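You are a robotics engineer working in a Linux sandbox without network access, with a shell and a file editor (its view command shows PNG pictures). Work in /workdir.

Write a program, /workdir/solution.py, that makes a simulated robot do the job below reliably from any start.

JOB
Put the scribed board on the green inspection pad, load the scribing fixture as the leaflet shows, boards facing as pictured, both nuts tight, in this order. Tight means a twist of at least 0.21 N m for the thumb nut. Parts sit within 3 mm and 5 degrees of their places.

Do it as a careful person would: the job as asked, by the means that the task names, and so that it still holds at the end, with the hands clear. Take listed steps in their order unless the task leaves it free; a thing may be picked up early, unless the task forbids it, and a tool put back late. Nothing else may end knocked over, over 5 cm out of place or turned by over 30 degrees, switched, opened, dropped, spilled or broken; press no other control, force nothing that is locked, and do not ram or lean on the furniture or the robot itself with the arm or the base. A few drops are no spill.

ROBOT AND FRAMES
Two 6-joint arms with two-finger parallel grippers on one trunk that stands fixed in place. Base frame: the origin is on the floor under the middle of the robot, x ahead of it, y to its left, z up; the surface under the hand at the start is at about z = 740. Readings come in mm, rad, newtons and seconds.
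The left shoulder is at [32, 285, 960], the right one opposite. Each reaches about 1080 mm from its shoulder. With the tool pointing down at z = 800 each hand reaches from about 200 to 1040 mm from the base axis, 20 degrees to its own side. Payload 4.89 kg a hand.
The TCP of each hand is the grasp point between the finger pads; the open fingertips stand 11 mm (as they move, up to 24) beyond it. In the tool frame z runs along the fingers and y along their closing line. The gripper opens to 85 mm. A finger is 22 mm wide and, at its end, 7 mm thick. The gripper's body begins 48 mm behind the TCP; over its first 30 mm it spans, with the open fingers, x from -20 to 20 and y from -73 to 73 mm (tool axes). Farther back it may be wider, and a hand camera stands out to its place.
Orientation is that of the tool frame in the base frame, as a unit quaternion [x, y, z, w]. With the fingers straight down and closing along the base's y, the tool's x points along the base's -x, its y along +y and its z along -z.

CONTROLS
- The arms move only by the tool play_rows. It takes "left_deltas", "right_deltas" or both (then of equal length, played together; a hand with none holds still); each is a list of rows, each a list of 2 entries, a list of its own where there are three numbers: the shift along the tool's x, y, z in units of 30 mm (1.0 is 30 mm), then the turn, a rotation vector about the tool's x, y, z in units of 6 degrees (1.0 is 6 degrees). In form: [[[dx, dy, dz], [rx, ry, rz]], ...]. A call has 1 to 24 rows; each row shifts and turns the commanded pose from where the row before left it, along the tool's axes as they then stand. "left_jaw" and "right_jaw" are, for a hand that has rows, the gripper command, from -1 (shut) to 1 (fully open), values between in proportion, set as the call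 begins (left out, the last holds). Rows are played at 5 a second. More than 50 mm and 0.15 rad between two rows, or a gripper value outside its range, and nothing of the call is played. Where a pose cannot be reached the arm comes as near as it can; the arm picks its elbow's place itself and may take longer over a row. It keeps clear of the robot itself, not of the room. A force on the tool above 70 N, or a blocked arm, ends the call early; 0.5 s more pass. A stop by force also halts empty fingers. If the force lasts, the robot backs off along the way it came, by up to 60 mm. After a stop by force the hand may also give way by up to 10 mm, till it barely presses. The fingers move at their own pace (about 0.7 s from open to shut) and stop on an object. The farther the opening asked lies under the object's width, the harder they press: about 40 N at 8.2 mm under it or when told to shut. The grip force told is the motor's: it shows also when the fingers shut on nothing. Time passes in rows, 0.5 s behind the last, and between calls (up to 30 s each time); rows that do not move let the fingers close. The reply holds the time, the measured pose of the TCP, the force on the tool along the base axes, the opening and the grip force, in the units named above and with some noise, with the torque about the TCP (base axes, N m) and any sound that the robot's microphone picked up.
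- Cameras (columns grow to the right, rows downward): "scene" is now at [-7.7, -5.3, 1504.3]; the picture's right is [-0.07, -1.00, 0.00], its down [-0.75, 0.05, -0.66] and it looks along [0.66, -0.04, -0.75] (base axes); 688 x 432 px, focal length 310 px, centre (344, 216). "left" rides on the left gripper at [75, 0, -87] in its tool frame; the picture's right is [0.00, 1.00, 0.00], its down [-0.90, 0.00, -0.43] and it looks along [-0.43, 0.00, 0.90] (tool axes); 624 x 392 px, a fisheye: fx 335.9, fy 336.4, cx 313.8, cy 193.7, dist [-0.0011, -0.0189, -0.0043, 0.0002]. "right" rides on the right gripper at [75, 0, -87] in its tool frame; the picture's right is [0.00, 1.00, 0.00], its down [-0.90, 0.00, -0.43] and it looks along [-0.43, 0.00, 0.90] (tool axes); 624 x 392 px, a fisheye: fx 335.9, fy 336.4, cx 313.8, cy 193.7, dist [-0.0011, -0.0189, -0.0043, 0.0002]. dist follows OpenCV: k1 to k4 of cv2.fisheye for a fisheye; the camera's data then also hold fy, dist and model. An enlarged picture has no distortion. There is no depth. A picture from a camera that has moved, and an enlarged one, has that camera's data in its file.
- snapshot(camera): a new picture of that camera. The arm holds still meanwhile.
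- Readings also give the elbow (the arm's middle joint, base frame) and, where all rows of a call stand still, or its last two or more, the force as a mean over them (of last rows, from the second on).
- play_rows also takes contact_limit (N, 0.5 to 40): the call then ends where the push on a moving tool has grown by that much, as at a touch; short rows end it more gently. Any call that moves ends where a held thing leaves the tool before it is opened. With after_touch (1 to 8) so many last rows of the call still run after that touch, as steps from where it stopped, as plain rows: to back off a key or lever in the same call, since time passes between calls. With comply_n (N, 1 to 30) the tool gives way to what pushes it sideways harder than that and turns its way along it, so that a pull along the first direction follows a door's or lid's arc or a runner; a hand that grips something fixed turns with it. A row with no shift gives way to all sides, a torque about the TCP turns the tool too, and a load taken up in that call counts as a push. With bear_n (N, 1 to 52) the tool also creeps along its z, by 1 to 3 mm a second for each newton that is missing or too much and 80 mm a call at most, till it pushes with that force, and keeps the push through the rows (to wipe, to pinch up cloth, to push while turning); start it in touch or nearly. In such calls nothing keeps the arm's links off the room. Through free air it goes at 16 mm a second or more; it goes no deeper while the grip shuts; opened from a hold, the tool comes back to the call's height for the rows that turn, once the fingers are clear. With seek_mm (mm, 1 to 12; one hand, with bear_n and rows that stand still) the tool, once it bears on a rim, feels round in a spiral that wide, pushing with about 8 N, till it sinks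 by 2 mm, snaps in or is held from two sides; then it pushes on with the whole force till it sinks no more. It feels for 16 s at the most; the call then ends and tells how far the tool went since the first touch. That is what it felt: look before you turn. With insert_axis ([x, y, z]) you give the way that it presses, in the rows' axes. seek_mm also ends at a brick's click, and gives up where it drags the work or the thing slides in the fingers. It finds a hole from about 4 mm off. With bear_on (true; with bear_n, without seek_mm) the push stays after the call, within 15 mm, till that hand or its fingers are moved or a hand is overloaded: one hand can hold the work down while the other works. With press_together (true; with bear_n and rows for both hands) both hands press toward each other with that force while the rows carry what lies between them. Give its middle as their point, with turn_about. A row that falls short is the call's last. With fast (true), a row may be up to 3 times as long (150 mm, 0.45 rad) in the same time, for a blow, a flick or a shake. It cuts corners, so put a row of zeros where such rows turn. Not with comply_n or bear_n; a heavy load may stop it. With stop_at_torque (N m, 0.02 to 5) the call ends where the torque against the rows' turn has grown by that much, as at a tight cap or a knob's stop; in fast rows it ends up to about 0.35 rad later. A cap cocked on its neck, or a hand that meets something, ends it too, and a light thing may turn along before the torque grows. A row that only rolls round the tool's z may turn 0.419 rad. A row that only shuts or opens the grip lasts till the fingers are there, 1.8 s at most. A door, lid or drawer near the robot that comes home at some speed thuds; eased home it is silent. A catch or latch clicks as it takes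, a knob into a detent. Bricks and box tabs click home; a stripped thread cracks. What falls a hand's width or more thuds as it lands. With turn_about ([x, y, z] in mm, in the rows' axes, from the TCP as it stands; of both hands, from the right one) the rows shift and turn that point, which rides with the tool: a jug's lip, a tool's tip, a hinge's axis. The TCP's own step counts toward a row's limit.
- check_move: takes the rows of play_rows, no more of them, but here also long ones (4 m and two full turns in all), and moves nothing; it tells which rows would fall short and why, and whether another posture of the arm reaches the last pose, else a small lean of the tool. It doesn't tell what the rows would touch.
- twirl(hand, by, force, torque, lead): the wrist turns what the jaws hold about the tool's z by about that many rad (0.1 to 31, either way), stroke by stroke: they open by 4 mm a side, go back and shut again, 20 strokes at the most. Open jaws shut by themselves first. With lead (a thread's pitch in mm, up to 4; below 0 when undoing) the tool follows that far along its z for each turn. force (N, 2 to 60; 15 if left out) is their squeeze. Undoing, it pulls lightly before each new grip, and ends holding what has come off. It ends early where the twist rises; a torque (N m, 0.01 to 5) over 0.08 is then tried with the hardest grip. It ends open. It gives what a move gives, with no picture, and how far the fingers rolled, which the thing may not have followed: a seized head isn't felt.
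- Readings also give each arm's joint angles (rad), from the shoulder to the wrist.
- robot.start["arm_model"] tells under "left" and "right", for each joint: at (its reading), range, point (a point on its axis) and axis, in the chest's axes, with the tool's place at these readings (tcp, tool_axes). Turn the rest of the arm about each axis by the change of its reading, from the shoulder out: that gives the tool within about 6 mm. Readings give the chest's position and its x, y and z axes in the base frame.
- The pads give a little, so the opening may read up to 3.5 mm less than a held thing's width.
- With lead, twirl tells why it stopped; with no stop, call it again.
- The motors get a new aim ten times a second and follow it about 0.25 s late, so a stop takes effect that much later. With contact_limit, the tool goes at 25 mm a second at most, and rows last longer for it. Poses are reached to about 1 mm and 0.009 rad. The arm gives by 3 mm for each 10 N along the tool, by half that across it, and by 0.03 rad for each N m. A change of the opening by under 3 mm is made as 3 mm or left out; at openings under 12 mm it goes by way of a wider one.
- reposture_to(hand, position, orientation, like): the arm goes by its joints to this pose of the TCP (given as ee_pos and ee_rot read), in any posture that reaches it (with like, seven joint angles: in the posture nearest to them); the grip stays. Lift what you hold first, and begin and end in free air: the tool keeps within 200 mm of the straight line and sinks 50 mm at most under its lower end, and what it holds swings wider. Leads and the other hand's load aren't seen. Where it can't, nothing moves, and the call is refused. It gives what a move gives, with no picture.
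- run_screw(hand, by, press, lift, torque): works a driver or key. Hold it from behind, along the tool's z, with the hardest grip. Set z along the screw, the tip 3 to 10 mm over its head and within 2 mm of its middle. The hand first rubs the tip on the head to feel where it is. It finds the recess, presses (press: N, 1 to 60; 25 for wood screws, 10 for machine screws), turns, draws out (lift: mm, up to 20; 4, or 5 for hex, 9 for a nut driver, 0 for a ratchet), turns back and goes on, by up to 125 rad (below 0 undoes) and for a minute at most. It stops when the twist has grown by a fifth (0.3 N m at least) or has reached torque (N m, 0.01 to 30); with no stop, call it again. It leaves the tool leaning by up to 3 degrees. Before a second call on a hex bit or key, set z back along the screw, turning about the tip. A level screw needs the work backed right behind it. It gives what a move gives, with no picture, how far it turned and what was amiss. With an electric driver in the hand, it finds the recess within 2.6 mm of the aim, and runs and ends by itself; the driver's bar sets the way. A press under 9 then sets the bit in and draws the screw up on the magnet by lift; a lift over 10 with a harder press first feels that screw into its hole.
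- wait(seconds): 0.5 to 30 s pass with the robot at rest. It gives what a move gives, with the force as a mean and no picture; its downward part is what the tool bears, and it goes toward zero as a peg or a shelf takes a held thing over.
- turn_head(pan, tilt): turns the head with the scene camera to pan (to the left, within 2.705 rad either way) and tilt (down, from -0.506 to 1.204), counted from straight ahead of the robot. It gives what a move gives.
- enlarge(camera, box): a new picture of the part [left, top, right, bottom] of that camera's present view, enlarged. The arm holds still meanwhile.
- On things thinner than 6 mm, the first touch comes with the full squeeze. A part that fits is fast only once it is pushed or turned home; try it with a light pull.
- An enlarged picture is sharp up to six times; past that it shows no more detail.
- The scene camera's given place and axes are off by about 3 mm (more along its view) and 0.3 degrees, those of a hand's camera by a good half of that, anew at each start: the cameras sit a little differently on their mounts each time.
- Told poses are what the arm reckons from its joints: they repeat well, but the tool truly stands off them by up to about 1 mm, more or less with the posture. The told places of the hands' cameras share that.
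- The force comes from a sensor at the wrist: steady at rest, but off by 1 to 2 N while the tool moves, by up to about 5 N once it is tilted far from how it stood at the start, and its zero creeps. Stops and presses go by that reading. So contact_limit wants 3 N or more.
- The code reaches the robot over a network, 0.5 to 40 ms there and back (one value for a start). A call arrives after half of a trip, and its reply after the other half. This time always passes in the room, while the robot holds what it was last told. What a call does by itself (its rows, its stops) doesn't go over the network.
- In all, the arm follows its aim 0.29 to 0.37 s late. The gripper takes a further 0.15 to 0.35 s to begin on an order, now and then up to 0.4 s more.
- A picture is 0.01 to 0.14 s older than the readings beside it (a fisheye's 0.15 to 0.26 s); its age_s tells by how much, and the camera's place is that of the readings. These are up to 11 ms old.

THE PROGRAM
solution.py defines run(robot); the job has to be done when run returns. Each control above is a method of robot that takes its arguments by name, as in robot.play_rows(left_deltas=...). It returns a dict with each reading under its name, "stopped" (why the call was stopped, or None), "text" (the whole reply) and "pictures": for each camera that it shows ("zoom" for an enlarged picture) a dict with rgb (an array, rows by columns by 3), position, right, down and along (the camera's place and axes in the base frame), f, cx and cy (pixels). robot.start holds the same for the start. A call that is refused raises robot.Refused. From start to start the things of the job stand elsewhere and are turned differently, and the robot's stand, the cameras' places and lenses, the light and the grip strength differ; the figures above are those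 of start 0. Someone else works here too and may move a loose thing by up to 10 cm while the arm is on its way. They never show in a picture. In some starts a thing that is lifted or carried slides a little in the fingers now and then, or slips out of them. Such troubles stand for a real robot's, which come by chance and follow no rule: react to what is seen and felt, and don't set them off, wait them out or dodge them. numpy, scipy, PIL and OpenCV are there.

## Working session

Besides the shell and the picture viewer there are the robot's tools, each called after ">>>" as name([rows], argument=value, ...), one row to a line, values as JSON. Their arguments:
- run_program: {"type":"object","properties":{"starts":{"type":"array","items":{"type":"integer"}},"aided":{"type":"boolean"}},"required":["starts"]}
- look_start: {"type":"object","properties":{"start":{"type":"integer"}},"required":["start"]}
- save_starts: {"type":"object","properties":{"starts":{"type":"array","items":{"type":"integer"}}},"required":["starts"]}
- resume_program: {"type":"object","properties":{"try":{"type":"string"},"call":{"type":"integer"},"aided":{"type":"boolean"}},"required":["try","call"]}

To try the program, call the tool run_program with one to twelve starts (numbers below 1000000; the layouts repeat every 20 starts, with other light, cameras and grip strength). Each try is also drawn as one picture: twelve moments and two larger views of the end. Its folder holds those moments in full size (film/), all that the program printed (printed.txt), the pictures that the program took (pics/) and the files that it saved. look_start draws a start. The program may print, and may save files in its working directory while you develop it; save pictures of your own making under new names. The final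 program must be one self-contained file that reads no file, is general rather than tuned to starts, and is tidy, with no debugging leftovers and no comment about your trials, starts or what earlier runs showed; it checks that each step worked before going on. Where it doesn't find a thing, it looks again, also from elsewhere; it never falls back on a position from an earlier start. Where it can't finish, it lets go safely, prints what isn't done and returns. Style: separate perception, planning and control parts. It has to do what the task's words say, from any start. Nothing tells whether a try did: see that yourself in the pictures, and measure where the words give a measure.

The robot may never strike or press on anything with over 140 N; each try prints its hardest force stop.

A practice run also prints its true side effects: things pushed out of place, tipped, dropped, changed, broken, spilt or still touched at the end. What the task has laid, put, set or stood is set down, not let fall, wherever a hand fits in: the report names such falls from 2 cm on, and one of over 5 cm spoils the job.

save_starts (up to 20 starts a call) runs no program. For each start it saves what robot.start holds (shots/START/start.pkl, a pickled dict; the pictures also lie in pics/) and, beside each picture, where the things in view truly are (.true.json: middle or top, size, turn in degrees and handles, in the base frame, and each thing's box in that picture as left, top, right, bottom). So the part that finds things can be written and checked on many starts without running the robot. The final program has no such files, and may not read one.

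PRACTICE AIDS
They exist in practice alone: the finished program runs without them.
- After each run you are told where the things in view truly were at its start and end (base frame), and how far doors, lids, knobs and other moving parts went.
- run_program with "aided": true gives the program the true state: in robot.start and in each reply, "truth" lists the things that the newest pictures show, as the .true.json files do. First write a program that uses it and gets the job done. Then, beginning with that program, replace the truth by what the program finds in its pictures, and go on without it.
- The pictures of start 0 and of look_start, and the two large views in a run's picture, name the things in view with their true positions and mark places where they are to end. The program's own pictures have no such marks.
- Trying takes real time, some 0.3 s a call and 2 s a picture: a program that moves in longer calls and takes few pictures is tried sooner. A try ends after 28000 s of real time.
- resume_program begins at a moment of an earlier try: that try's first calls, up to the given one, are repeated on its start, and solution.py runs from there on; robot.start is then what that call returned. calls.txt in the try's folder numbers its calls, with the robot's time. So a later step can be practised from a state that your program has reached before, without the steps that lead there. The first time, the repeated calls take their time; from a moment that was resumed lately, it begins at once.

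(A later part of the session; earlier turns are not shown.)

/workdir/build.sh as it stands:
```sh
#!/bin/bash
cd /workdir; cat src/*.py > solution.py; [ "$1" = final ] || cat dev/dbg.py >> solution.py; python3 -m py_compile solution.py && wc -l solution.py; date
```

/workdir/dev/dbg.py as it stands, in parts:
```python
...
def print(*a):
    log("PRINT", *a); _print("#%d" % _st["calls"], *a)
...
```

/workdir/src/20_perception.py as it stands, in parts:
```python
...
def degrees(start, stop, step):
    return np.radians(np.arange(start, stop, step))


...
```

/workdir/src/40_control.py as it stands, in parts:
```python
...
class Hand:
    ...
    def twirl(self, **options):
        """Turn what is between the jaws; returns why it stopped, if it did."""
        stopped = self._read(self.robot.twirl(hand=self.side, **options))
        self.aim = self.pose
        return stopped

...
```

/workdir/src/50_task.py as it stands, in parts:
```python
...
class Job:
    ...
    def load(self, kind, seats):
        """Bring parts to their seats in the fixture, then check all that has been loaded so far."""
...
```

```bash
cd /workdir && for d in runs/029*; do echo -n "$d: "; grep -h "twirl" $d/log.txt | sed -E "s/.*(None|asked for) \[([-0-9.]+) ([-0-9.]+) ([-0-9.]+)\|.*rolled: ([0-9.]+).*strokes: ([0-9]+).*/\5(\6)\1/" | sed 's/None//; s/asked for/T/' | tr '\n' ' '; echo; done
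```

```text
runs/029_start20: 9.006(5) 14.992(6) 14.992(6) 6.597(4)T 9.006(5) 14.992(6) 14.992(6) 5.986(4)T 5.882(9)T 
runs/029_start26: 9.006(5) 14.992(6) 14.992(6) 6.667(4)T 9.006(5) 14.992(6) 14.992(6) 5.219(4)T 0.0(2)T 
runs/029_start27: 9.006(5) 14.992(6) 14.992(6) 6.283(5)T 9.006(5) 14.992(6) 14.992(6) 5.568(4)T 1.798(3)T 
runs/029_start29: 9.006(5) 14.992(6) 14.992(6) 6.405(5)T 9.006(5) 14.992(6) 14.992(6) 5.899(4)T 0.0(2)T 
runs/029_start30: 9.006(5) 14.992(6) 14.992(6) 6.144(4)T 9.006(5) 14.992(6) 14.992(6) 5.62(4)T 0.0(2)T 
runs/029_start31: 9.006(5) 14.992(6) 14.992(6) 6.161(4)T 9.006(5) 14.992(6) 14.992(6) 5.341(4)T 0.0(2)T 
runs/029_start32: 9.006(5) 14.992(6) 14.992(6) 6.597(4)T 9.006(5) 14.992(6) 14.992(6) 6.685(4)T 0.14(2)T 
runs/029_start33: 9.006(5) 14.992(6) 14.992(6) 6.004(4)T 9.006(5) 14.992(6) 14.992(6) 5.184(4)T 0.0(2)T 
runs/029_start35: 9.006(5) 14.992(6) 14.992(6) 6.58(4)T 9.006(5) 14.992(6) 14.992(6) 5.62(4)T 11.554(8) 3.77(4)T 
runs/029_start37: 9.006(5) 14.992(6) 14.992(6) 7.103(5)T 9.006(5) 14.992(6) 14.992(6) #473 1012s twirl {'by': 15, 'force': 15, 'torque': 0.3, 'lead': np.float64(1.0)} it turns too hard, or the strokes slip, at about 0.22 N m [715.80 -84.10 799.30|0.2 0.0 -7.0] ['fingers rolled: 5.236', 'strokes: 4'] 1.152(2)T 0.279(2)T 
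runs/029_start38: 9.006(5) 14.992(6) 14.992(6) 6.597(4)T 9.006(5) 14.992(6) 14.992(6) 5.882(4)T 0.454(2)T 
runs/029_start39: 9.006(5) 14.992(6) 14.992(6) 6.213(4)T 9.006(5) 14.992(6) 14.992(6) 5.672(4)T 0.0(2)T 
```

```bash
cd /workdir && for s in 35 20 27 37; do echo == $s; tail -32 runs/029_start$s/log.txt | grep -v "None rel None" | cut -c1-250 | tail -22; done; grep -h SOUND runs/029*/log.txt | awk '{$1="";$2="";print}' | sort | uniq -c
```

```text
== 35
#476 967s measure nut [664.17 -132.25 789.49|-0.8 0.5 0.1] rel [-0.11 -0.35 2.47|-0.8 0.5 0.0] [0.89] tool [-0.07 -1.02 -12.63|-1.1 -0.1 114.6] open 41.3
#476 967s measure nut [664.19 -132.19 789.59|-0.7 0.4 0.1] rel [-0.08 -0.29 -2.43|-0.8 0.4 0.0] [0.91] tool [-0.13 -1.02 -12.53|-1.0 -0.2 114.6] open 41.3
#478 969s feel False [-0.18  0.5  -0.05] [-0.6  0.2 -0.6]
#479 1035s twirl {'by': 15, 'force': 15, 'torque': 0.3, 'lead': np.float64(1.0)} None [665.10 -132.30 800.60|-0.7 -0.2 -73.2] ['fingers rolled: 14.992', 'strokes: 6']
#480 1035s measure nut [664.62 -132.16 787.39|-0.5 -0.0 0.1] rel [0.34 -0.26 0.37|-0.5 -0.1 -0.0] [0.85] tool [-0.32 -0.26 -13.21|-0.1 -0.6 73.2] open 41.3
#480 1035s measure nut [664.62 -132.16 787.35|-0.7 -0.0 0.1] rel [0.35 -0.26 -4.66|-0.8 -0.1 -0.0] [0.1, 0.86] tool [-0.33 -0.26 -13.25|-0.3 -0.6 73.2] open 41.3
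#483 1038s feel False [-0.08 -0.1   0.41] [-0.2  0.  -0.2]
#484 1076s twirl {'by': 15, 'force': 15, 'torque': 0.3, 'lead': np.float64(1.0)} the twist at the wrist rose to the torque asked for [664.80 -132.50 799.70|0.1 -0.1 -43.0] ['fingers rolled: 5.62', 'strokes: 4']
#488 1080s measure nut [664.53 -132.14 786.15|-0.2 -0.3 0.1] rel [0.25 -0.24 -0.87|-0.2 -0.3 0.0] [0.93] tool [-0.57 0.22 -43.75|-0.2 -0.0 43.1] open 52.5
#490 1083s measure nut [664.39 94.13 786.46|-0.2 -0.2 0.1] rel [0.45 0.03 -0.65|-0.2 -0.2 0.0] [0.96] tool [1.27 0.01 -61.04|-0.3 -0.1 -0.0] open 51.8
#490 1083s measure nut [664.51 94.14 786.20|-0.3 -0.5 0.1] rel [0.57 0.04 -5.91|-0.3 -0.5 0.0] [0.26, 0.95] tool [1.38 0.01 -61.30|-0.4 -0.4 0.0] open 51.8
#491 1083s measure nut [664.23 94.22 786.18|-0.2 -0.2 0.1] rel [0.29 0.12 -0.93|-0.2 -0.2 0.0] [0.97] tool [1.10 0.10 -61.32|-0.3 -0.1 -0.0] open 51.8
#491 1083s measure nut [664.34 94.20 785.90|-0.1 -0.7 0.1] rel [0.40 0.10 -6.21|-0.1 -0.7 0.0] [0.25, 0.96] tool [1.21 0.08 -61.60|-0.2 -0.5 -0.0] open 51.8
#496 1092s feel False [-0.34  0.2  -0.76] [-0.4  0.5 -0.8]
#497 1160s twirl {'by': 15, 'force': 15, 'torque': 0.3, 'lead': np.float64(1.0)} None [665.30 93.80 795.40|-0.1 0.3 -130.3] ['fingers rolled: 11.554', 'strokes: 8']
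#498 1160s measure nut [664.19 93.87 786.09|-0.6 0.5 0.1] rel [0.26 -0.23 -1.02|-0.6 0.5 -0.0] [0.91] tool [0.71 -0.87 -9.31|-0.9 0.6 130.4] open 42.9
#500 1162s feel False [-0.34 -0.1  -0.3 ] [-0.4 -0.1 -0.9]
#501 1203s twirl {'by': 15, 'force': 15, 'torque': 0.3, 'lead': np.float64(1.0)} the twist at the wrist rose to the torque asked for [664.90 93.10 796.50|0.0 0.0 11.9] ['fingers rolled: 3.77', 'strokes: 4']
#505 1207s measure nut [664.50 94.13 786.61|0.1 -0.3 0.1] rel [0.57 0.03 -0.50|0.1 -0.3 -0.0] [0.95] tool [-0.36 0.72 -40.09|0.1 -0.3 -11.8] open 51.8
#505 1207s checkpoint
#512 1218s recognise pad [515. -21.] 120.0 ['[514.53 -20.03 741.82|-0.0 0.0 0.1] 1.00'] cpu 0.1
#514 1220s measure board [513.97 -20.49 743.11|-0.0 -0.1 0.9] rel [-0.57 -0.46 -0.31|-0.0 -0.1 0.8] [1.0] tool [-3.13 0.17 -61.39|0.2 -0.1 0.7] open 85.1
== 20
#487 870s measure nut [664.83 -133.13 791.99|0.2 -0.7 0.1] rel [0.29 0.25 -4.93|0.2 -0.7 -0.0] [0.31, 0.89] tool [-0.30 -0.39 -14.33|2.0 -0.9 -24.0] open 41.3
#491 874s feel False [ 0.05 -0.12  0.7 ] [-0.2 -0.5 -0.2]
#492 928s twirl {'by': 15, 'force': 15, 'torque': 0.3, 'lead': np.float64(1.0)} None [664.00 -132.80 803.30|-0.6 0.4 -115.6] ['fingers rolled: 14.992', 'strokes: 6']
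#493 928s measure nut [664.61 -133.83 789.26|-0.8 0.4 0.1] rel [0.06 -0.45 2.34|-0.8 0.3 0.0] [0.86] tool [0.76 1.14 -14.02|-1.3 0.0 115.7] open 40.8
#493 928s measure nut [664.64 -133.77 789.36|-0.7 0.3 0.1] rel [0.09 -0.40 -2.56|-0.7 0.3 0.0] [0.87] tool [0.69 1.14 -13.93|-1.3 -0.0 115.7] open 40.8
#495 930s feel False [ 0.55 -0.22  0.37] [-0.7  0.2 -0.3]
#496 992s twirl {'by': 15, 'force': 15, 'torque': 0.3, 'lead': np.float64(1.0)} None [665.10 -132.50 800.60|-0.8 -0.1 -75.2] ['fingers rolled: 14.992', 'strokes: 6']
#497 992s measure nut [664.67 -133.97 787.26|-0.3 0.0 0.1] rel [0.13 -0.59 0.35|-0.3 0.0 0.0] [0.83, 0.82] tool [1.30 -0.60 -13.35|-0.1 -0.7 75.3] open 40.8
#497 992s measure nut [664.69 -133.98 787.21|-0.6 0.1 0.1] rel [0.14 -0.60 -4.71|-0.6 0.1 -0.0] [0.21, 0.85] tool [1.31 -0.58 -13.40|-0.3 -0.7 75.3] open 40.8
#499 994s feel False [ 0.15 -0.22 -0.45] [-1.1  0.1  0.3]
#500 1033s twirl {'by': 15, 'force': 15, 'torque': 0.3, 'lead': np.float64(1.0)} the twist at the wrist rose to the torque asked for [664.90 -132.90 798.20|-0.1 -0.0 -45.8] ['fingers rolled: 5.986', 'strokes: 4']
#504 1037s measure nut [665.01 -133.53 785.78|-0.2 -0.4 0.1] rel [0.46 -0.16 -1.14|-0.2 -0.4 0.0] [0.91] tool [0.50 -0.43 -42.53|-0.1 -0.5 45.9] open 52.1
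#506 1039s measure nut [664.42 93.58 786.42|0.2 -0.1 0.1] rel [0.18 0.95 -0.59|0.2 -0.2 0.0] [0.97] tool [0.44 0.38 -60.28|0.2 -0.2 0.3] open 52.1
#506 1039s measure nut [664.52 93.56 786.16|0.8 -0.7 0.1] rel [0.28 0.94 -5.85|0.8 -0.7 0.0] [0.12, 0.96] tool [0.54 0.36 -60.54|0.8 -0.8 0.3] open 52.1
#507 1039s measure nut [664.75 92.79 786.11|0.2 -0.3 0.1] rel [0.51 0.17 -0.90|0.2 -0.3 0.0] [0.97] tool [0.77 -0.40 -60.59|0.2 -0.4 0.3] open 52.1
#507 1039s measure nut [664.76 92.80 786.01|0.7 -0.6 0.1] rel [0.52 0.17 -5.99|0.6 -0.7 0.0] [0.22, 0.95] tool [0.79 -0.40 -60.68|0.7 -0.7 0.3] open 52.1
#509 1045s feel False [ 0.36 -0.32  0.02] [-0.8 -0.7  1. ]
#510 1114s twirl {'by': 15, 'force': 15, 'torque': 0.3, 'lead': np.float64(1.0)} the twist at the wrist rose to the torque asked for [664.00 93.10 795.60|0.0 0.2 10.0] ['fingers rolled: 5.882', 'strokes: 9']
#514 1118s measure nut [664.99 92.68 786.01|-0.3 -0.4 0.1] rel [0.74 0.06 -1.00|-0.3 -0.4 0.0] [0.93] tool [0.88 -0.46 -39.19|-0.3 -0.6 -9.9] open 52.8
#514 1118s checkpoint
#521 1128s recognise pad [515. -20.] 120.0 ['[514.78 -20.14 741.70|-0.0 -0.0 -0.2] 1.00'] cpu 0.12
#523 1130s measure board [515.36 -20.26 743.32|0.0 -0.1 -0.9] rel [0.58 -0.12 0.02|0.0 -0.1 -0.8] [1.0] tool [1.24 1.94 -59.69|0.0 0.0 -0.8] open 84.7
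== 27
#464 849s measure nut [715.45 -32.80 792.04|0.5 -0.5 0.1] rel [0.16 0.06 -5.06|0.4 -0.5 0.0] [0.19, 0.91] tool [0.28 -0.65 -12.75|0.2 -1.8 -24.7] open 42.0
#466 851s feel False [-0.59  0.27  0.04] [-0.3  0.   0.6]
#467 905s twirl {'by': 15, 'force': 15, 'torque': 0.3, 'lead': np.float64(1.0)} None [715.00 -32.20 802.80|-0.6 -0.9 -114.6] ['fingers rolled: 14.992', 'strokes: 6']
#468 905s measure nut [715.30 -33.55 789.88|-0.6 0.4 0.1] rel [0.01 -0.67 2.77|-0.7 0.3 -0.0] [0.91] tool [0.90 0.96 -12.93|-0.1 -0.5 114.7] open 42.0
#468 905s measure nut [715.31 -33.52 789.92|-0.6 0.3 0.1] rel [0.02 -0.66 -2.18|-0.7 0.3 -0.0] [0.93] tool [0.88 0.96 -12.88|-0.0 -0.5 114.7] open 42.0
#471 908s feel False [-0.39 -0.33  0.38] [ 0.3 -1.   0.6]
#472 971s twirl {'by': 15, 'force': 15, 'torque': 0.3, 'lead': np.float64(1.0)} None [714.40 -32.60 802.40|0.7 -0.3 -74.3] ['fingers rolled: 14.992', 'strokes: 6']
#473 971s measure nut [715.56 -33.30 787.54|-0.1 -0.1 0.1] rel [0.27 -0.43 0.43|-0.1 -0.1 0.0] [0.89] tool [0.90 0.74 -14.88|0.1 0.7 74.4] open 42.0
#473 971s measure nut [715.58 -33.27 787.54|-0.2 0.1 0.1] rel [0.29 -0.41 -4.56|-0.3 0.1 -0.0] [0.15, 0.91] tool [0.88 0.77 -14.87|-0.1 0.9 74.4] open 42.0
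#475 973s feel False [ 0.31  0.17 -0.66] [-0.1 -0.6  0.5]
#476 1013s twirl {'by': 15, 'force': 15, 'torque': 0.3, 'lead': np.float64(1.0)} the twist at the wrist rose to the torque asked for [715.10 -33.00 799.90|0.2 -0.3 -52.6] ['fingers rolled: 5.568', 'strokes: 4']
#480 1016s measure nut [715.54 -33.35 786.12|-0.1 -0.3 0.1] rel [0.25 -0.49 -0.98|-0.2 -0.3 -0.0] [0.89] tool [0.55 0.33 -43.89|0.1 -0.0 52.7] open 53.2
#482 1019s measure nut [715.26 193.28 786.09|0.2 -0.2 0.1] rel [0.35 0.15 -1.33|0.1 -0.2 0.0] [0.9] tool [1.68 0.11 -60.91|0.4 -0.3 -0.4] open 53.2
#482 1019s measure nut [714.96 193.23 786.57|0.9 -0.3 0.1] rel [0.06 0.09 -5.85|0.8 -0.3 -0.0] [0.29, 0.93] tool [1.38 0.06 -60.43|1.2 -0.4 -0.4] open 53.2
#483 1019s measure nut [715.36 193.22 786.35|0.1 -0.3 0.1] rel [0.45 0.09 -1.07|0.1 -0.3 0.0] [0.91] tool [1.78 0.05 -60.65|0.4 -0.4 -0.4] open 53.2
#483 1019s measure nut [715.06 193.16 786.85|1.0 -0.4 0.1] rel [0.15 0.02 -5.56|0.9 -0.4 -0.0] [0.18, 0.93] tool [1.48 -0.01 -60.15|1.2 -0.5 -0.4] open 53.2
#487 1027s feel False [-0.21  0.17 -1.11] [ 0.2 -0.9  1.3]
#488 1045s twirl {'by': 15, 'force': 15, 'torque': 0.3, 'lead': np.float64(1.0)} the twist at the wrist rose to the torque asked for [714.50 193.90 796.70|0.0 -0.2 -105.7] ['fingers rolled: 1.798', 'strokes: 3']
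#492 1049s measure nut [714.99 192.46 785.56|-0.2 -0.1 0.1] rel [0.08 -0.67 -1.86|-0.3 -0.1 -0.0] [0.91] tool [1.22 0.98 -41.04|-0.1 -0.3 105.8] open 51.9
#492 1049s checkpoint
#499 1060s recognise pad [565.  80.] 120.0 ['[565.18 79.61 741.93|-0.0 -0.0 -0.1] 1.00'] cpu 0.1
#501 1062s measure board [565.24 79.48 743.75|-0.0 -0.2 -0.1] rel [0.06 -0.13 0.22|0.0 -0.2 -0.1] [1.0] tool [-0.46 1.00 -61.35|0.1 -0.2 -0.0] open 84.7
== 37
#464 906s measure nut [714.17 -83.84 789.84|-0.9 0.3 -0.0] rel [-0.41 -0.18 -2.52|-0.8 0.3 0.0] [0.91] tool [-0.02 -0.79 -12.46|0.0 -0.2 115.1] open 42.0
#467 909s feel False [ 0.42  0.05 -0.51] [-0.9  1.   0.4]
#468 972s twirl {'by': 15, 'force': 15, 'torque': 0.3, 'lead': np.float64(1.0)} None [715.20 -83.80 798.60|-0.8 -0.1 -74.6] ['fingers rolled: 14.992', 'strokes: 6']
#469 972s measure nut [714.75 -83.81 787.31|-0.5 -0.1 -0.0] rel [0.17 -0.16 -0.05|-0.4 -0.1 0.0] [0.87] tool [-0.12 -0.27 -11.29|-0.2 -0.8 74.6] open 42.0
#469 972s measure nut [714.75 -83.81 787.26|-0.9 -0.1 -0.0] rel [0.17 -0.15 -5.10|-0.8 -0.1 0.0] [0.26, 0.86] tool [-0.12 -0.27 -11.35|-0.6 -0.9 74.6] open 42.0
#472 975s feel False [-0.48 -0.05  0.  ] [-0.7  0.9  0.8]
#473 1012s twirl {'by': 15, 'force': 15, 'torque': 0.3, 'lead': np.float64(1.0)} it turns too hard, or the strokes slip, at about 0.22 N m [715.80 -84.10 799.30|0.2 0.0 -7.0] ['fingers rolled: 5.236', 'strokes: 4']
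#474 1012s measure nut [715.11 -83.44 786.66|-0.1 -0.6 -0.0] rel [0.53 0.22 -0.70|-0.0 -0.6 0.0] [0.91] tool [-0.76 0.52 -12.64|-0.3 -0.6 7.0] open 42.0
#474 1012s measure nut [715.16 -83.43 786.58|-0.2 -0.8 -0.0] rel [0.58 0.23 -5.78|-0.1 -0.8 -0.0] [0.12, 0.9] tool [-0.72 0.54 -12.72|-0.4 -0.8 7.0] open 42.0
#476 1014s feel False [ 0.02 -0.35  0.26] [-0.8  0.6  0.7]
#477 1031s twirl {'by': 15, 'force': 15, 'torque': 0.3, 'lead': np.float64(1.0)} the twist at the wrist rose to the torque asked for [715.00 -83.80 799.40|-0.1 -0.2 -19.8] ['fingers rolled: 1.152', 'strokes: 2']
#481 1035s measure nut [714.92 -83.64 786.13|0.1 -0.3 -0.1] rel [0.34 0.02 -1.23|0.2 -0.3 -0.0] [0.93] tool [-0.25 -0.00 -43.47|0.2 -0.1 19.8] open 53.1
#483 1038s measure nut [715.17 142.75 785.78|-0.4 -0.4 -0.0] rel [0.42 0.40 -1.17|-0.3 -0.4 -0.0] [0.95] tool [0.99 0.05 -61.22|-0.4 -0.5 -0.2] open 53.1
#483 1038s measure nut [715.21 142.76 785.58|-0.5 -0.9 -0.1] rel [0.46 0.42 -6.37|-0.4 -0.9 -0.0] [0.14, 0.95] tool [1.03 0.06 -61.42|-0.5 -1.0 -0.2] open 53.1
#484 1038s measure nut [715.31 142.57 785.87|-0.4 -0.3 -0.0] rel [0.56 0.22 -1.08|-0.3 -0.4 -0.0] [0.97] tool [1.14 -0.13 -61.12|-0.4 -0.5 -0.2] open 53.1
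#484 1038s measure nut [715.33 142.55 785.73|-0.3 -0.8 -0.0] rel [0.59 0.21 -6.22|-0.2 -0.9 0.0] [0.14, 0.97] tool [1.16 -0.15 -61.27|-0.3 -1.0 -0.2] open 53.1
#486 1043s feel False [-0.65 -0.25 -0.72] [-0.4  0.6  0.9]
#487 1057s twirl {'by': 15, 'force': 15, 'torque': 0.3, 'lead': np.float64(1.0)} the twist at the wrist rose to the torque asked for [714.20 142.40 797.10|-0.1 0.1 -18.3] ['fingers rolled: 0.279', 'strokes: 2']
#491 1061s measure nut [715.23 142.15 786.39|0.1 -0.3 -0.0] rel [0.48 -0.19 -0.56|0.2 -0.3 -0.0] [0.93] tool [0.97 0.03 -40.91|0.1 -0.4 18.3] open 52.8
#491 1061s checkpoint
#498 1072s recognise pad [565.  29.] 120.0 ['[564.68 29.50 741.93|-0.0 0.0 -0.0] 1.00'] cpu 0.11
#500 1074s measure board [564.77 29.98 743.64|-0.1 -0.1 0.6] rel [0.10 0.48 0.11|-0.0 -0.1 0.6] [1.0] tool [-1.39 1.78 -60.95|-0.1 0.2 0.6] open 84.9
```

```bash
cd /workdir && tail -28 runs/029_start35/calls.txt | cut -c1-400; ls runs/029_start35/film
```

```text
488 1080.2 s enlarge
489 1082.8 s play_rows
490 1082.8 s enlarge
491 1083.0 s enlarge
492 1084.3 s play_rows
493 1085.5 s play_rows
494 1086.5 s play_rows
495 1087.7 s play_rows
496 1092.0 s play_rows
497 1159.8 s twirl
498 1159.8 s enlarge
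499 1161.1 s play_rows
500 1162.0 s play_rows
501 1203.2 s twirl
502 1204.5 s play_rows
503 1205.5 s wait
504 1207.2 s play_rows
505 1207.2 s enlarge
506 1208.7 s play_rows
507 1209.8 s wait
508 1214.1 s play_rows
509 1217.2 s play_rows
510 1217.2 s enlarge
511 1218.5 s play_rows
512 1218.5 s enlarge
513 1220.4 s play_rows
514 1220.4 s enlarge
515 1224.4 s play_rows
00_0s.png
01_33s.png
02_73s.png
03_117s.png
04_165s.png
05_240s.png
06_368s.png
07_517s.png
08_710s.png
09_906s.png
10_1092s.png
11_1224s.png
```

```bash
cd /workdir && grep -h SOUND runs/*/log.txt | awk '{$1="";$2="";print}' | sort | uniq -c | head; ls shots/0/pics; python3 -c "
import json
d=json.load(open([__import__('glob').glob('shots/0/pics/*scene*.true.json')][0][0]))
print(json.dumps(d)[:2500])"; cat resume.sh hook.sh; ls hooks dev
```

```text
000_left.json
000_left.png
000_left.true.json
000_right.json
000_right.png
000_right.true.json
000_scene.json
000_scene.png
000_scene.true.json
{"time_s": 0.0, "things": [{"name": "scribed board", "centre": [629.0, -20.0, 765.0], "size": [38.0, 54.0, 2.0], "yaw": -90.0, "tilt": 0, "foot_top_z": [764.0, 766.0], "box": [329, 213, 342, 226]}, {"name": "green inspection pad", "top": [515.0, -20.0, 742.0], "size": [150.0, 90.0], "yaw": 90.0}, {"name": "small copper board", "centre": [677.0, 386.0, 759.0], "size": [38.0, 54.0, 2.0], "yaw": -113.0, "tilt": 0, "foot_top_z": [758.0, 760.0], "box": [197, 209, 217, 224]}, {"name": "small copper board", "centre": [650.0, 328.0, 759.0], "size": [38.0, 54.0, 2.0], "yaw": 63.0, "tilt": 0, "foot_top_z": [758.0, 760.0], "box": [214, 214, 234, 229]}, {"name": "small copper board", "centre": [623.0, 270.0, 759.0], "size": [38.0, 54.0, 2.0], "yaw": -118.0, "tilt": 0, "foot_top_z": [758.0, 760.0], "box": [231, 219, 252, 235]}, {"name":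 "small copper board", "centre": [611.0, 416.0, 759.0], "size": [38.0, 54.0, 2.0], "yaw": 68.0, "tilt": 0, "foot_top_z": [758.0, 760.0], "box": [182, 225, 203, 241]}, {"name": "small copper board", "centre": [585.0, 358.0, 759.0], "size": [38.0, 54.0, 2.0], "yaw": -114.0, "tilt": 0, "foot_top_z": [758.0, 760.0], "box": [199, 230, 220, 247]}, {"name": "small copper board", "centre": [558.0, 300.0, 759.0], "size": [38.0, 54.0, 2.0], "yaw": 62.0, "tilt": 0, "foot_top_z": [758.0, 760.0], "box": [217, 236, 239, 254]}, {"name": "window mask", "centre": [794.0, -439.0, 755.0], "size": [260.0, 140.0, 30.0], "yaw": -45.0, "tilt": 0, "foot_top_z": [740.0, 770.0], "box": [413, 157, 484, 212]}, {"name": "locating pin", "centre": [546.0, -193.0, 766.0], "size": [10.0, 10.0, 44.0], "yaw": 66.0, "tilt": 0, "foot_top_z": [744.0, 788.0]}, {"name": "locating pin", "centre": [528.0, -234.0, 766.0], "size": [10.0, 10.0, 44.0], "yaw": 66.0, "tilt": 0, "foot_top_z": [744.0, 788.0], "box": [407, 236, 413, 245]}, {"name": "thumb nut", "centre": [719.0, -244.0, 747.0], "size": [28.0, 27.0, 15.0], "yaw": -32.0, "tilt": 0, "foot_top_z": [740.0, 755.0], "box": [396, 195, 404, 203]}, {"name": "thumb nut", "centre": [540.0, -125.0, 747.0], "size": [28.0, 27.0, 15.0], "yaw": 10.0, "tilt": 0, "foot_top_z": [740.0, 755.0], "box": [367, 239, 377, 248]}, {"name": "pin holder", "centre": [517.0, -259.0, 748.0], "size": [190.0, 45.0, 16.0], "yaw": -114.0, "tilt": 0, "foot_top_z": [740.0, 756.0], "box": [385, 232, 452, 264]}, {"name": "feed plate", "centre": [617.0, 343.0, 749.0], "size": [200.0, 150.0, 18.0], "yaw": -115.0, "tilt": 0, "foot_top_z": [740.0, 758.0], "box": [1
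#!/bin/bash
# resume.sh try call [hookfile]
cd /workdir; ./build.sh
python3 - "$@" <<'PY'
import sys,zlib,base64
b=base64.b64encode(zlib.compress(open('runs/%s/state%03d.pkl'%(sys.argv[1],int(sys.argv[2])),'rb').read())).decode()
with open('solution.py','a') as f:
    f.write('_BLOB = "%s"\n'%b)
    if len(sys.argv)>3: f.write(open(sys.argv[3]).read())
PY
#!/bin/bash
# hook.sh hookfile "settings"
cd /workdir; ./build.sh; echo "$2" >> solution.py; cat $1 >> solution.py
dev:
dbg.py
e1.py
e2.py
e3.py
e4.py
ed.py
lib0.py
mont.py
off.py
proto1.py
show.py
slides.py
sum.py
t_arm.py
t_arm2.py
t_cal.py
t_head.py
t_look.py
t_meas.py
t_pin2.py
t_scene.py
t_steel.py
t_stray.py
t_top.py
t_wall.py
tile.py
util.py

hooks:
droppin.py
drops.py
h.py
one.py
pinch.py
probe.py
rec.py
```

```bash
cd /workdir && cp solution.py /tmp/solution_029.py && cat > solution.py <<'EOF'
import numpy as np
STILL = [[0,0,0],[0,0,0]]
def nuts(robot):
    r = robot.snapshot(camera="right")
    return [(t.get("centre"), t.get("yaw")) for t in r.get("truth") or [] if "nut" in t["name"]]
def show(tag, r, robot):
    print(tag, r["stopped"], np.round(r["right_ee_pos"],1), "F", r["right_wrist_force"], "T", r["right_torque"], "open", r["right_opening"], r["right_grasp_force"], "j7 %.3f" % r["right_joint angles"][-1], nuts(robot))
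def run(robot):
    print(robot.start["text"]); print(nuts(robot))
    for i in range(3):
        r = robot.twirl(hand="right", by=2.0, force=15, torque=0.3, lead=1.0)
        print(r["text"]); show("twirl", r, robot)
    r = robot.play_rows(right_deltas=[STILL]*3, right_jaw=-1); r = robot.wait(seconds=1); show("shut", r, robot)
    for i in range(14):
        robot.play_rows(right_deltas=[[[0,0,0],[0,0,0.1]], STILL]); r = robot.wait(seconds=1); show("turn %d" % i, r, robot)
        if abs(r["right_torque"][2]) > 0.55: break
EOF
```

```text
(no output)
```

>>> resume_program(try="029_start35", call=496, aided=true)

```text
start 35: the program ran to its end; ended at 1215 s after 52 calls; force stops 0; side effects: fx mask is still touched; fx nut0 is still touched; picture: runs/030_start35/film.png
truly, at the start (base frame, mm): scribed board middle [629.0, -20.0, 765.0], turned -90.0 degrees; green inspection pad top [515.0, -20.0, 742.0], turned 90.0 degrees; small copper board middle [639.0, 376.0, 759.0], turned -85.0 degrees; small copper board middle [642.0, 312.0, 759.0], turned 91.0 degrees; small copper board middle [645.0, 248.0, 759.0], turned -90.0 degrees; small copper board middle [567.0, 372.0, 759.0], turned 96.0 degrees; small copper board middle [570.0, 308.0, 759.0], turned -86.0 degrees; small copper board middle [573.0, 244.0, 759.0], turned 90.0 degrees; window mask middle [761.0, -375.0, 755.0], turned -98.0 degrees; locating pin middle [562.0, -221.0, 766.0], turned 84.0 degrees; locating pin middle [558.0, -266.0, 766.0], turned 84.0 degrees; thumb nut middle [490.0, -242.0, 747.0], turned -59.0 degrees; thumb nut middle [585.0, -372.0, 747.0], turned -86.0 degrees; pin holder middle [555.0, -293.0, 748.0], turned -96.0 degrees;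 feed plate middle [606.0, 310.0, 749.0], turned -87.0 degrees
truly, at the end (base frame, mm): scribed board middle [514.0, -21.0, 743.0], turned -89.0 degrees; green inspection pad top [515.0, -20.0, 742.0], turned 90.0 degrees; small copper board middle [629.0, -20.0, 765.0], turned -90.0 degrees; small copper board middle [629.0, -84.0, 765.0], turned -90.0 degrees; small copper board middle [701.0, -84.0, 765.0], turned -90.0 degrees; small copper board middle [629.0, 44.0, 765.0], turned -90.0 degrees; small copper board middle [701.0, -20.0, 765.0], turned -90.0 degrees; small copper board middle [701.0, 44.0, 765.0], turned -90.0 degrees; window mask middle [665.0, -20.0, 781.0], turned 90.0 degrees; locating pin middle [717.0, -133.0, 776.0], turned 84.0 degrees; locating pin middle [613.0, 93.0, 776.0], turned 84.0 degrees; thumb nut middle [665.0, 93.0, 779.0], turned -170.0 degrees; thumb nut middle [665.0, -133.0, 779.0], turned -151.0 degrees; leaflet middle [887.0, 13.0, 873.0], turned -88.0 degrees; feed plate middle [606.0, 310.0, 749.0], turned -87.0 degrees; pin holder middle [555.0, -293.0, 748.0], turned -96.0 degrees
3.0, 779.0], -151.0)]
shut None [664.6  93.5 795.6] F [-1.2, -0.5, 0.1] T [-0.04, -0.09, 0.07] open 26.9 20.9 j7 1.585 [([665.0, 93.0, 779.0], -165.0), ([665.0, -133.0, 779.0], -151.0)]
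turn 0 None [664.6  93.5 795.5] F [1.5, 0.4, -1.3] T [0.08, -0.06, 0.14] open 26.9 20.8 j7 1.590 [([665.0, 93.0, 779.0], -166.0), ([665.0, -133.0, 779.0], -151.0)]
turn 1 None [664.6  93.5 795.4] F [-0.6, -0.4, -0.5] T [-0.08, 0.08, 0.17] open 26.9 21.0 j7 1.604 [([665.0, 93.0, 779.0], -166.0), ([665.0, -133.0, 779.0], -151.0)]
turn 2 None [664.6  93.5 795.3] F [-0.6, -0.3, -0.3] T [-0.07, -0.03, 0.15] open 26.9 21.1 j7 1.616 [([665.0, 93.0, 779.0], -166.0), ([665.0, -133.0, 779.0], -151.0)]
turn 3 None [664.6  93.5 795.3] F [0.7, 0.4, -1.1] T [-0.12, 0.15, 0.17] open 26.9 20.9 j7 1.623 [([665.0, 93.0, 779.0], -167.0), ([665.0, -133.0, 779.0], -151.0)]
turn 4 None [664.6  93.5 795.3] F [-0.8, 0.3, -0.1] T [-0.13, 0.0, 0.15] open 27.2 21.1 j7 1.635 [([665.0, 93.0, 779.0], -167.0), ([665.0, -133.0, 779.0], -151.0)]
turn 5 None [664.6  93.6 795.3] F [0.0, 0.3, -1.1] T [-0.11, -0.06, 0.24] open 27.2 20.1 j7 1.646 [([665.0, 93.0, 779.0], -167.0), ([665.0, -133.0, 779.0], -151.0)]
turn 6 None [664.6  93.5 795.4] F [0.3, 0.2, -1.2] T [-0.12, -0.03, 0.23] open 27.2 20.7 j7 1.656 [([665.0, 93.0, 779.0], -168.0), ([665.0, -133.0, 779.0], -151.0)]
turn 7 None [664.6  93.5 795.4] F [0.6, 0.7, -1.2] T [-0.16, -0.02, 0.23] open 27.2 20.9 j7 1.667 [([665.0, 93.0, 779.0], -168.0), ([665.0, -133.0, 779.0], -151.0)]
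turn 8 None [664.7  93.5 795.4] F [0.9, 0.4, -1.1] T [-0.11, 0.0, 0.23] open 27.2 21.2 j7 1.679 [([665.0, 93.0, 779.0], -168.0), ([665.0, -133.0, 779.0], -151.0)]
turn 9 None [664.7  93.4 795.4] F [0.1, 0.0, -0.8] T [-0.1, -0.03, 0.22] open 27.2 20.8 j7 1.689 [([665.0, 93.0, 779.0], -169.0), ([665.0, -133.0, 779.0], -151.0)]
turn 10 None [664.7  93.3 795.4] F [-0.5, -0.1, -0.8] T [-0.08, -0.08, 0.16] open 27.2 21.3 j7 1.696 [([665.0, 93.0, 779.0], -169.0), ([665.0, -133.0, 779.0], -151.0)]
turn 11 None [664.8  93.2 795.4] F [0.4, -0.1, -1.1] T [-0.08, -0.03, 0.23] open 27.2 21.1 j7 1.709 [([665.0, 93.0, 779.0], -169.0), ([665.0, -133.0, 779.0], -151.0)]
turn 12 None [664.8  93.2 795.4] F [0.3, 0.5, -0.8] T [-0.16, -0.05, 0.23] open 27.2 21.0 j7 1.719 [([665.0, 93.0, 779.0], -169.0), ([665.0, -133.0, 779.0], -151.0)]
turn 13 None [664.8  93.1 795.4] F [0.3, 0.5, -1.2] T [-0.14, -0.05, 0.19] open 27.2 21.2 j7 1.730 [([665.0, 93.0, 779.0], -170.0), ([665.0, -133.0, 779.0], -151.0)]
```

```bash
cd /workdir && cut -c1-420 runs/030_start35/printed.txt | head -120
```

```text
time_s: 1092.0
left_ee_pos: [440.7, 400.4, 1099.9]
left_ee_rot: [-0.002, 1.0, -0.002, 0.0]
left_wrist_force: [-0.7, 0.1, -0.4]
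left_torque: [-0.07, -0.08, -0.03]
left_opening: 48.6
left_grasp_force: 0.0
left_joint angles: [-0.311, -0.323, 0.0, 1.946, 1.623, 1.567, -0.307]
left_elbow: [-65.9, 371.9, 1363.0]
right_ee_pos: [663.5, 94.2, 797.9]
right_ee_rot: [0.0, 1.0, 0.001, -0.004]
right_wrist_force: [-0.4, 0.5, -0.8]
right_torque: [-0.07, -0.07, 0.03]
right_opening: 51.8
right_grasp_force: 0.0
right_joint angles: [0.534, 0.908, 0.0, 1.143, 2.047, 1.566, 0.534]
right_elbow: [345.0, -242.8, 1222.1]
right joints allow a turn about the tool's z of: [2.443, -3.491]
chest position: [0.1, 0.3, 960.1]
chest axes: [[1.0, 0.0, 0.0], [0.0, 1.0, 0.0], [0.0, 0.0, 1.0]]
head pan, tilt: [0.0, 0.848]
[([665.0, 93.0, 779.0], -163.0), ([665.0, -133.0, 779.0], -151.0)]
time_s: 1110.2
left_ee_pos: [440.7, 400.4, 1099.9]
left_ee_rot: [-0.002, 1.0, -0.002, 0.0]
left_wrist_force: [-0.7, 0.1, -0.2]
left_mean force: [-0.6, 0.11, -0.37]
left_torque: [-0.06, -0.07, -0.03]
left_opening: 48.6
left_grasp_force: 0.2
left_joint angles: [-0.311, -0.323, 0.0, 1.946, 1.623, 1.567, -0.307]
left_elbow: [-65.9, 371.9, 1363.0]
right_ee_pos: [665.0, 94.0, 796.5]
right_ee_rot: [0.86, 0.51, 0.001, -0.002]
right_wrist_force: [-0.9, -0.4, -0.5]
right_mean force: [-0.66, -0.4, -0.48]
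right_torque: [0.05, -0.15, 0.01]
right_opening: 42.9
right_grasp_force: 0.0
right_joint angles: [0.532, 0.909, 0.0, 1.148, 2.059, 1.567, 2.606]
right_elbow: [345.0, -244.1, 1220.9]
chest position: [0.1, 0.3, 960.1]
chest axes: [[1.0, 0.0, 0.0], [0.0, 1.0, 0.0], [0.0, 0.0, 1.0]]
head pan, tilt: [0.0, 0.848]
fingers rolled: 2.007
strokes: 3
twirl None [665.   94.  796.5] F [-0.9, -0.4, -0.5] T [0.05, -0.15, 0.01] open 42.9 0.0 j7 2.606 [([665.0, 93.0, 779.0], -164.0), ([665.0, -133.0, 779.0], -151.0)]
time_s: 1135.2
left_ee_pos: [440.7, 400.4, 1099.9]
left_ee_rot: [-0.002, 1.0, -0.002, 0.0]
left_wrist_force: [-0.6, 0.0, -0.3]
left_mean force: [-0.59, 0.12, -0.33]
left_torque: [-0.05, -0.06, -0.03]
left_opening: 48.6
left_grasp_force: 0.1
left_joint angles: [-0.311, -0.323, 0.0, 1.946, 1.623, 1.567, -0.307]
left_elbow: [-65.9, 371.9, 1363.0]
right_ee_pos: [664.8, 93.0, 795.7]
right_ee_rot: [0.831, 0.556, 0.002, -0.003]
right_wrist_force: [-0.8, -0.1, -0.5]
right_mean force: [-0.78, 0.2, -0.4]
right_torque: [0.01, -0.15, -0.01]
right_opening: 41.9
right_grasp_force: 0.1
right_joint angles: [0.532, 0.906, 0.0, 1.155, 2.065, 1.564, 2.496]
right_elbow: [345.0, -244.1, 1222.1]
chest position: [0.1, 0.3, 960.1]
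chest axes: [[1.0, 0.0, 0.0], [0.0, 1.0, 0.0], [0.0, 0.0, 1.0]]
head pan, tilt: [0.0, 0.848]
fingers rolled: 2.007
strokes: 2
twirl None [664.8  93.  795.7] F [-0.8, -0.1, -0.5] T [0.01, -0.15, -0.01] open 41.9 0.1 j7 2.496 [([665.0, 93.0, 779.0], -164.0), ([665.0, -133.0, 779.0], -151.0)]
time_s: 1175.1
left_ee_pos: [440.7, 400.4, 1099.9]
left_ee_rot: [-0.002, 1.0, -0.002, 0.0]
left_wrist_force: [-0.5, 0.2, -0.2]
left_mean force: [-0.52, 0.2, -0.29]
left_torque: [-0.07, -0.04, -0.03]
left_opening: 48.6
left_grasp_force: 0.0
left_joint angles: [-0.311, -0.323, 0.0, 1.946, 1.623, 1.567, -0.307]
left_elbow: [-65.9, 371.9, 1363.0]
right_ee_pos: [664.6, 93.5, 795.5]
right_ee_rot: [0.503, 0.864, 0.002, -0.001]
right_wrist_force: [-0.2, 0.1, -1.2]
right_mean force: [-0.01, 0.14, -1.19]
right_torque: [-0.02, -0.06, 0.01]
right_opening: 41.9
right_grasp_force: 0.0
right_joint angles: [0.534, 0.908, 0.0, 1.154, 2.065, 1.569, 1.587]
right_elbow: [345.0, -244.1, 1222.1]
chest position: [0.1, 0.3, 960.1]
chest axes: [[1.0, 0.0, 0.0], [0.0, 1.0, 0.0], [0.0, 0.0, 1.0]]
head pan, tilt: [0.0, 0.848]
fingers rolled: 0.995
strokes: 4
stopped: the twist at the wrist rose to the torque asked for
twirl the twist at the wrist rose to the torque asked for [664.6  93.5 795.5] F [-0.2, 0.1, -1.2] T [-0.02, -0.06, 0.01] open 41.9 0.0 j7 1.587 [([665.0, 93.0, 779.0], -165.0), ([665.0, -133.0, 779.0], -151.0)]
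shut None [664.6  93.5 795.6] F [-1.2, -0.5, 0.1] T [-0.04, -0.09, 0.07] open 26.9 20.9 j7 1.585 [([665.0, 93.0, 779.0], -165.0), ([665.0, -133.0, 779.0], -151.0)]
turn 0 None [664.6  93.5 795.5] F [1.5, 0.4, -1.3] T [0.08, -0.06, 0.14] open 26.9 20.8 j7 1.590 [([665.0, 93.0, 779.0], -166.0), ([665.0, -133.0, 779.0], -151.0)]
turn 1 None [664.6  93.5 795.4] F [-0.6, -0.4, -0.5] T [-0.08, 0.08, 0.17] open 26.9 21.0 j7 1.604 [([665.0, 93.0, 779.0], -166.0), ([665.0, -133.0, 779.0], -151.0)]
turn 2 None [664.6  93.5 795.3] F [-0.6, -0.3, -0.3] T [-0.07, -0.03, 0.15] open 26.9 21.1 j7 1.616 [([665.0, 93.0, 779.0], -166.0), ([665.0, -133.0, 779.0], -151.0)]
turn 3 None [664.6  93.5 795.3] F [0.7, 0.4, -1.1] T [-0.12, 0.15, 0.17] open 26.9 20.9 j7 1.623 [([665.0, 93.0, 779.0], -167.0), ([665.0, -133.0, 779.0], -151.0)]
turn 4 None [664.6  93.5 795.3] F [-0.8, 0.3, -0.1] T [-0.13, 0.0, 0.15] open 27.2 21.1 j7 1.635 [([665.0, 93.0, 779.0], -167.0), ([665.0, -133.0, 779.0], -151.0)]
turn 5 None [664.6  93.6 795.3] F [0.0, 0.3, -1.1] T [-0.11, -0.06, 0.24] open 27.2 20.1 j7 1.646 [([665.0, 93.0, 779.0], -167.0), ([665.0, -133.0, 779.0], -151.0)]
turn 6 None [664.6  93.5 795.4] F [0.3, 0.2, -1.2] T [-0.12, -0.03, 0.23] open 27.2 20.7 j7 1.656 [([665.0, 93.0, 779.0], -168.0), ([665.0, -133.0, 779.0], -151.0)]
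turn 7 None [664.6  93.5 795.4] F [0.6, 0.7, -1.2] T [-0.16, -0.02, 0.23] open 27.2 20.9 j7 1.667 [([665.0, 93.0, 779.0], -168.0), ([665.0, -133.0, 779.0], -151.0)]
turn 8 None [664.7  93.5 795.4] F [0.9, 0.4, -1.1] T [-0.11, 0.0, 0.23] open 27.2 21.2 j7 1.679 [([665.0, 93.0, 779.0], -168.0), ([665.0, -133.0, 779.0], -151.0)]
turn 9 None [664.7  93.4 795.4] F [0.1, 0.0, -0.8] T [-0.1, -0.03, 0.22] open 27.2 20.8 j7 1.689 [([665.0, 93.0, 779.0], -169.0), ([665.0, -133.0, 779.0], -151.0)]
turn 10 None [664.7  93.3 795.4] F [-0.5, -0.1, -0.8] T [-0.08, -0.08, 0.16] open 27.2 21.3 j7 1.696 [([665.0, 93.0, 779.0], -169.0), ([665.0, -133.0, 779.0], -151.0)]
turn 11 None [664.8  93.2 795.4] F [0.4, -0.1, -1.1] T [-0.08, -0.03, 0.23] open 27.2 21.1 j7 1.709 [([665.0, 93.0, 779.0], -169.0), ([665.0, -133.0, 779.0], -151.0)]
turn 12 None [664.8  93.2 795.4] F [0.3, 0.5, -0.8] T [-0.16, -0.05, 0.23] open 27.2 21.0 j7 1.719 [([665.0, 93.0, 779.0], -169.0), ([665.0, -133.0, 779.0], -151.0)]
turn 13 None [664.8  93.1 795.4] F [0.3, 0.5, -1.2] T [-0.14, -0.05, 0.19] open 27.2 21.2 j7 1.730 [([665.0, 93.0, 779.0], -170.0), ([665.0, -133.0, 779.0], -151.0)]
```

```bash
cd /workdir && cat > solution.py <<'EOF'
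import numpy as np
STILL = [[0,0,0],[0,0,0]]
def nut(robot, r):
    p = np.array(r["right_ee_pos"][:2])
    s = robot.snapshot(camera="right")
    c = [t for t in s.get("truth") or [] if "nut" in t["name"] and np.linalg.norm(np.array(t["centre"][:2]) - p) < 10]
    return (c[0]["yaw"], c[0]["centre"][2]) if c else None
def show(tag, r, robot, more=""):
    print(tag, r["stopped"], r["right_ee_pos"], "Tz", more, r["right_torque"][2], "open", r["right_opening"], r["right_grasp_force"], "j7 %.1f" % np.degrees(r["right_joint angles"][-1]), nut(robot, r))
def run(robot):
    r = robot.twirl(hand="right", by=4.0, force=15, torque=0.3, lead=1.0); show("twirl", r, robot)
    j = r["right_joint angles"][-1]
    n = int((j + 2.0) / 0.4)
    r = robot.play_rows(right_deltas=[[[0,0,0],[0,0,-3.8]]]*n + [STILL]); show("back", r, robot)
    r = robot.play_rows(right_deltas=[STILL]*3, right_jaw=-1); r = robot.wait(seconds=1); show("shut", r, robot)
    for i in range(44):
        a = robot.play_rows(right_deltas=[[[0,0,0],[0,0,0.5]]]*2); b = robot.wait(seconds=0.5); r = robot.wait(seconds=2); show("turn %d" % i, r, robot, (a["right_torque"][2], b["right_torque"][2]))
        if "sound" in a["text"] + r["text"]: print(a["text"], r["text"])
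        if abs(r["right_torque"][2]) > 0.9: break
EOF
```

```text
(no output)
```

>>> resume_program(try="029_start35", call=483, aided=true)

```text
start 35: the program ran to its end; ended at 1269 s after 183 calls; force stops 0; side effects: fx nut1 is still touched; picture: runs/031_start35/film.png
truly, at the start (base frame, mm): scribed board middle [629.0, -20.0, 765.0], turned -90.0 degrees; green inspection pad top [515.0, -20.0, 742.0], turned 90.0 degrees; small copper board middle [639.0, 376.0, 759.0], turned -85.0 degrees; small copper board middle [642.0, 312.0, 759.0], turned 91.0 degrees; small copper board middle [645.0, 248.0, 759.0], turned -90.0 degrees; small copper board middle [567.0, 372.0, 759.0], turned 96.0 degrees; small copper board middle [570.0, 308.0, 759.0], turned -86.0 degrees; small copper board middle [573.0, 244.0, 759.0], turned 90.0 degrees; window mask middle [761.0, -375.0, 755.0], turned -98.0 degrees; locating pin middle [562.0, -221.0, 766.0], turned 84.0 degrees; locating pin middle [558.0, -266.0, 766.0], turned 84.0 degrees; thumb nut middle [490.0, -242.0, 747.0], turned -59.0 degrees; thumb nut middle [585.0, -372.0, 747.0], turned -86.0 degrees; pin holder middle [555.0, -293.0, 748.0], turned -96.0 degrees; feed plate middle [606.0, 310.0, 749.0], turned -87.0 degrees
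truly, at the end (base frame, mm): scribed board middle [514.0, -21.0, 743.0], turned -89.0 degrees; green inspection pad top [515.0, -20.0, 742.0], turned 90.0 degrees; small copper board middle [629.0, -20.0, 765.0], turned -90.0 degrees; small copper board middle [629.0, -84.0, 765.0], turned -90.0 degrees; small copper board middle [701.0, -84.0, 765.0], turned -90.0 degrees; small copper board middle [629.0, 44.0, 765.0], turned -90.0 degrees; small copper board middle [701.0, -20.0, 765.0], turned -90.0 degrees; small copper board middle [701.0, 44.0, 765.0], turned -90.0 degrees; window mask middle [664.0, -20.0, 780.0], turned 90.0 degrees; locating pin middle [717.0, -133.0, 776.0], turned 84.0 degrees; locating pin middle [613.0, 93.0, 776.0], turned 84.0 degrees; thumb nut middle [665.0, 93.0, 779.0], turned -163.0 degrees; thumb nut middle [665.0, -133.0, 779.0], turned -161.0 degrees; pin holder middle [555.0, -293.0, 748.0], turned -96.0 degrees; leaflet middle [887.0, 13.0, 873.0], turned -88.0 degrees; feed plate middle [606.0, 310.0, 749.0], turned -87.0 degrees
one [665.6, -132.8, 799.7] Tz (0.16, 0.07) 0.06 open 26.9 20.9 j7 20.9 (-115.0, 779.0)
turn 19 None [665.6, -132.9, 799.6] Tz (0.2, 0.08) 0.06 open 26.9 20.9 j7 27.1 (-121.0, 779.0)
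turn 20 None [665.6, -133.0, 799.6] Tz (0.2, 0.11) 0.05 open 26.9 21.1 j7 32.9 (-126.0, 779.0)
turn 21 None [665.5, -133.0, 799.6] Tz (0.21, 0.11) 0.07 open 26.9 20.7 j7 38.8 (-132.0, 779.0)
turn 22 None [665.5, -133.1, 799.6] Tz (0.21, 0.14) 0.08 open 26.9 20.9 j7 44.8 (-138.0, 779.0)
turn 23 None [665.5, -133.1, 799.6] Tz (0.27, 0.15) 0.1 open 26.9 20.5 j7 51.0 (-144.0, 779.0)
turn 24 None [665.4, -133.1, 799.5] Tz (0.3, 0.19) 0.1 open 26.9 20.2 j7 57.0 (-149.0, 779.0)
turn 25 None [665.3, -133.1, 799.5] Tz (0.3, 0.19) 0.13 open 26.9 21.0 j7 62.7 (-154.0, 779.0)
turn 26 None [664.6, -132.2, 799.2] Tz (0.21, 0.11) 0.09 open 27.5 21.1 j7 68.7 (-155.0, 779.0)
turn 27 None [664.8, -132.5, 799.2] Tz (0.16, 0.11) 0.09 open 28.2 21.1 j7 74.7 (-155.0, 779.0)
turn 28 None [664.6, -132.3, 799.1] Tz (0.07, 0.06) 0.04 open 28.2 20.6 j7 80.9 (-155.0, 779.0)
turn 29 None [664.8, -132.4, 799.1] Tz (0.05, 0.02) -0.02 open 27.5 20.7 j7 86.9 (-155.0, 779.0)
turn 30 None [664.9, -132.4, 799.1] Tz (-0.03, -0.05) -0.05 open 27.2 20.7 j7 92.9 (-155.0, 779.0)
turn 31 None [664.8, -132.3, 799.2] Tz (0.16, 0.1) 0.11 open 26.9 20.9 j7 98.8 (-156.0, 779.0)
turn 32 None [664.8, -132.2, 799.2] Tz (0.32, 0.18) 0.15 open 26.9 20.7 j7 104.7 (-160.0, 779.0)
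turn 33 None [664.9, -132.1, 799.1] Tz (0.23, 0.17) 0.11 open 27.5 20.3 j7 110.7 (-160.0, 779.0)
turn 34 None [664.9, -132.1, 799.1] Tz (0.12, 0.12) 0.06 open 28.2 20.9 j7 116.8 (-160.0, 779.0)
turn 35 None [665.0, -132.1, 799.5] Tz (0.1, 0.07) 0.02 open 28.2 21.0 j7 123.0 (-161.0, 779.0)
turn 36 None [665.1, -132.1, 800.1] Tz (0.06, 0.04) 0.0 open 27.5 20.5 j7 128.9 (-161.0, 779.0)
turn 37 None [665.1, -132.2, 800.4] Tz (-0.03, -0.05) -0.05 open 27.2 20.8 j7 135.0 (-160.0, 779.0)
turn 38 None [665.3, -132.0, 800.4] Tz (0.16, 0.15) 0.06 open 26.9 20.4 j7 140.7 (-161.0, 779.0)
turn 39 None [665.4, -132.1, 800.1] Tz (0.23, 0.13) 0.09 open 27.5 21.3 j7 146.8 (-161.0, 779.0)
turn 40 None [665.4, -132.1, 800.0] Tz (0.19, 0.13) 0.09 open 28.2 20.8 j7 153.0 (-162.0, 779.0)
turn 41 None [665.5, -132.2, 799.9] Tz (0.12, 0.03) -0.03 open 28.2 20.8 j7 159.0 (-162.0, 779.0)
turn 42 None [665.5, -132.3, 799.9] Tz (0.07, 0.05) 0.0 open 27.5 21.0 j7 165.0 (-162.0, 779.0)
turn 43 None [665.6, -132.3, 799.8] Tz (-0.01, -0.09) -0.08 open 27.2 20.5 j7 171.0 (-161.0, 779.0)
```

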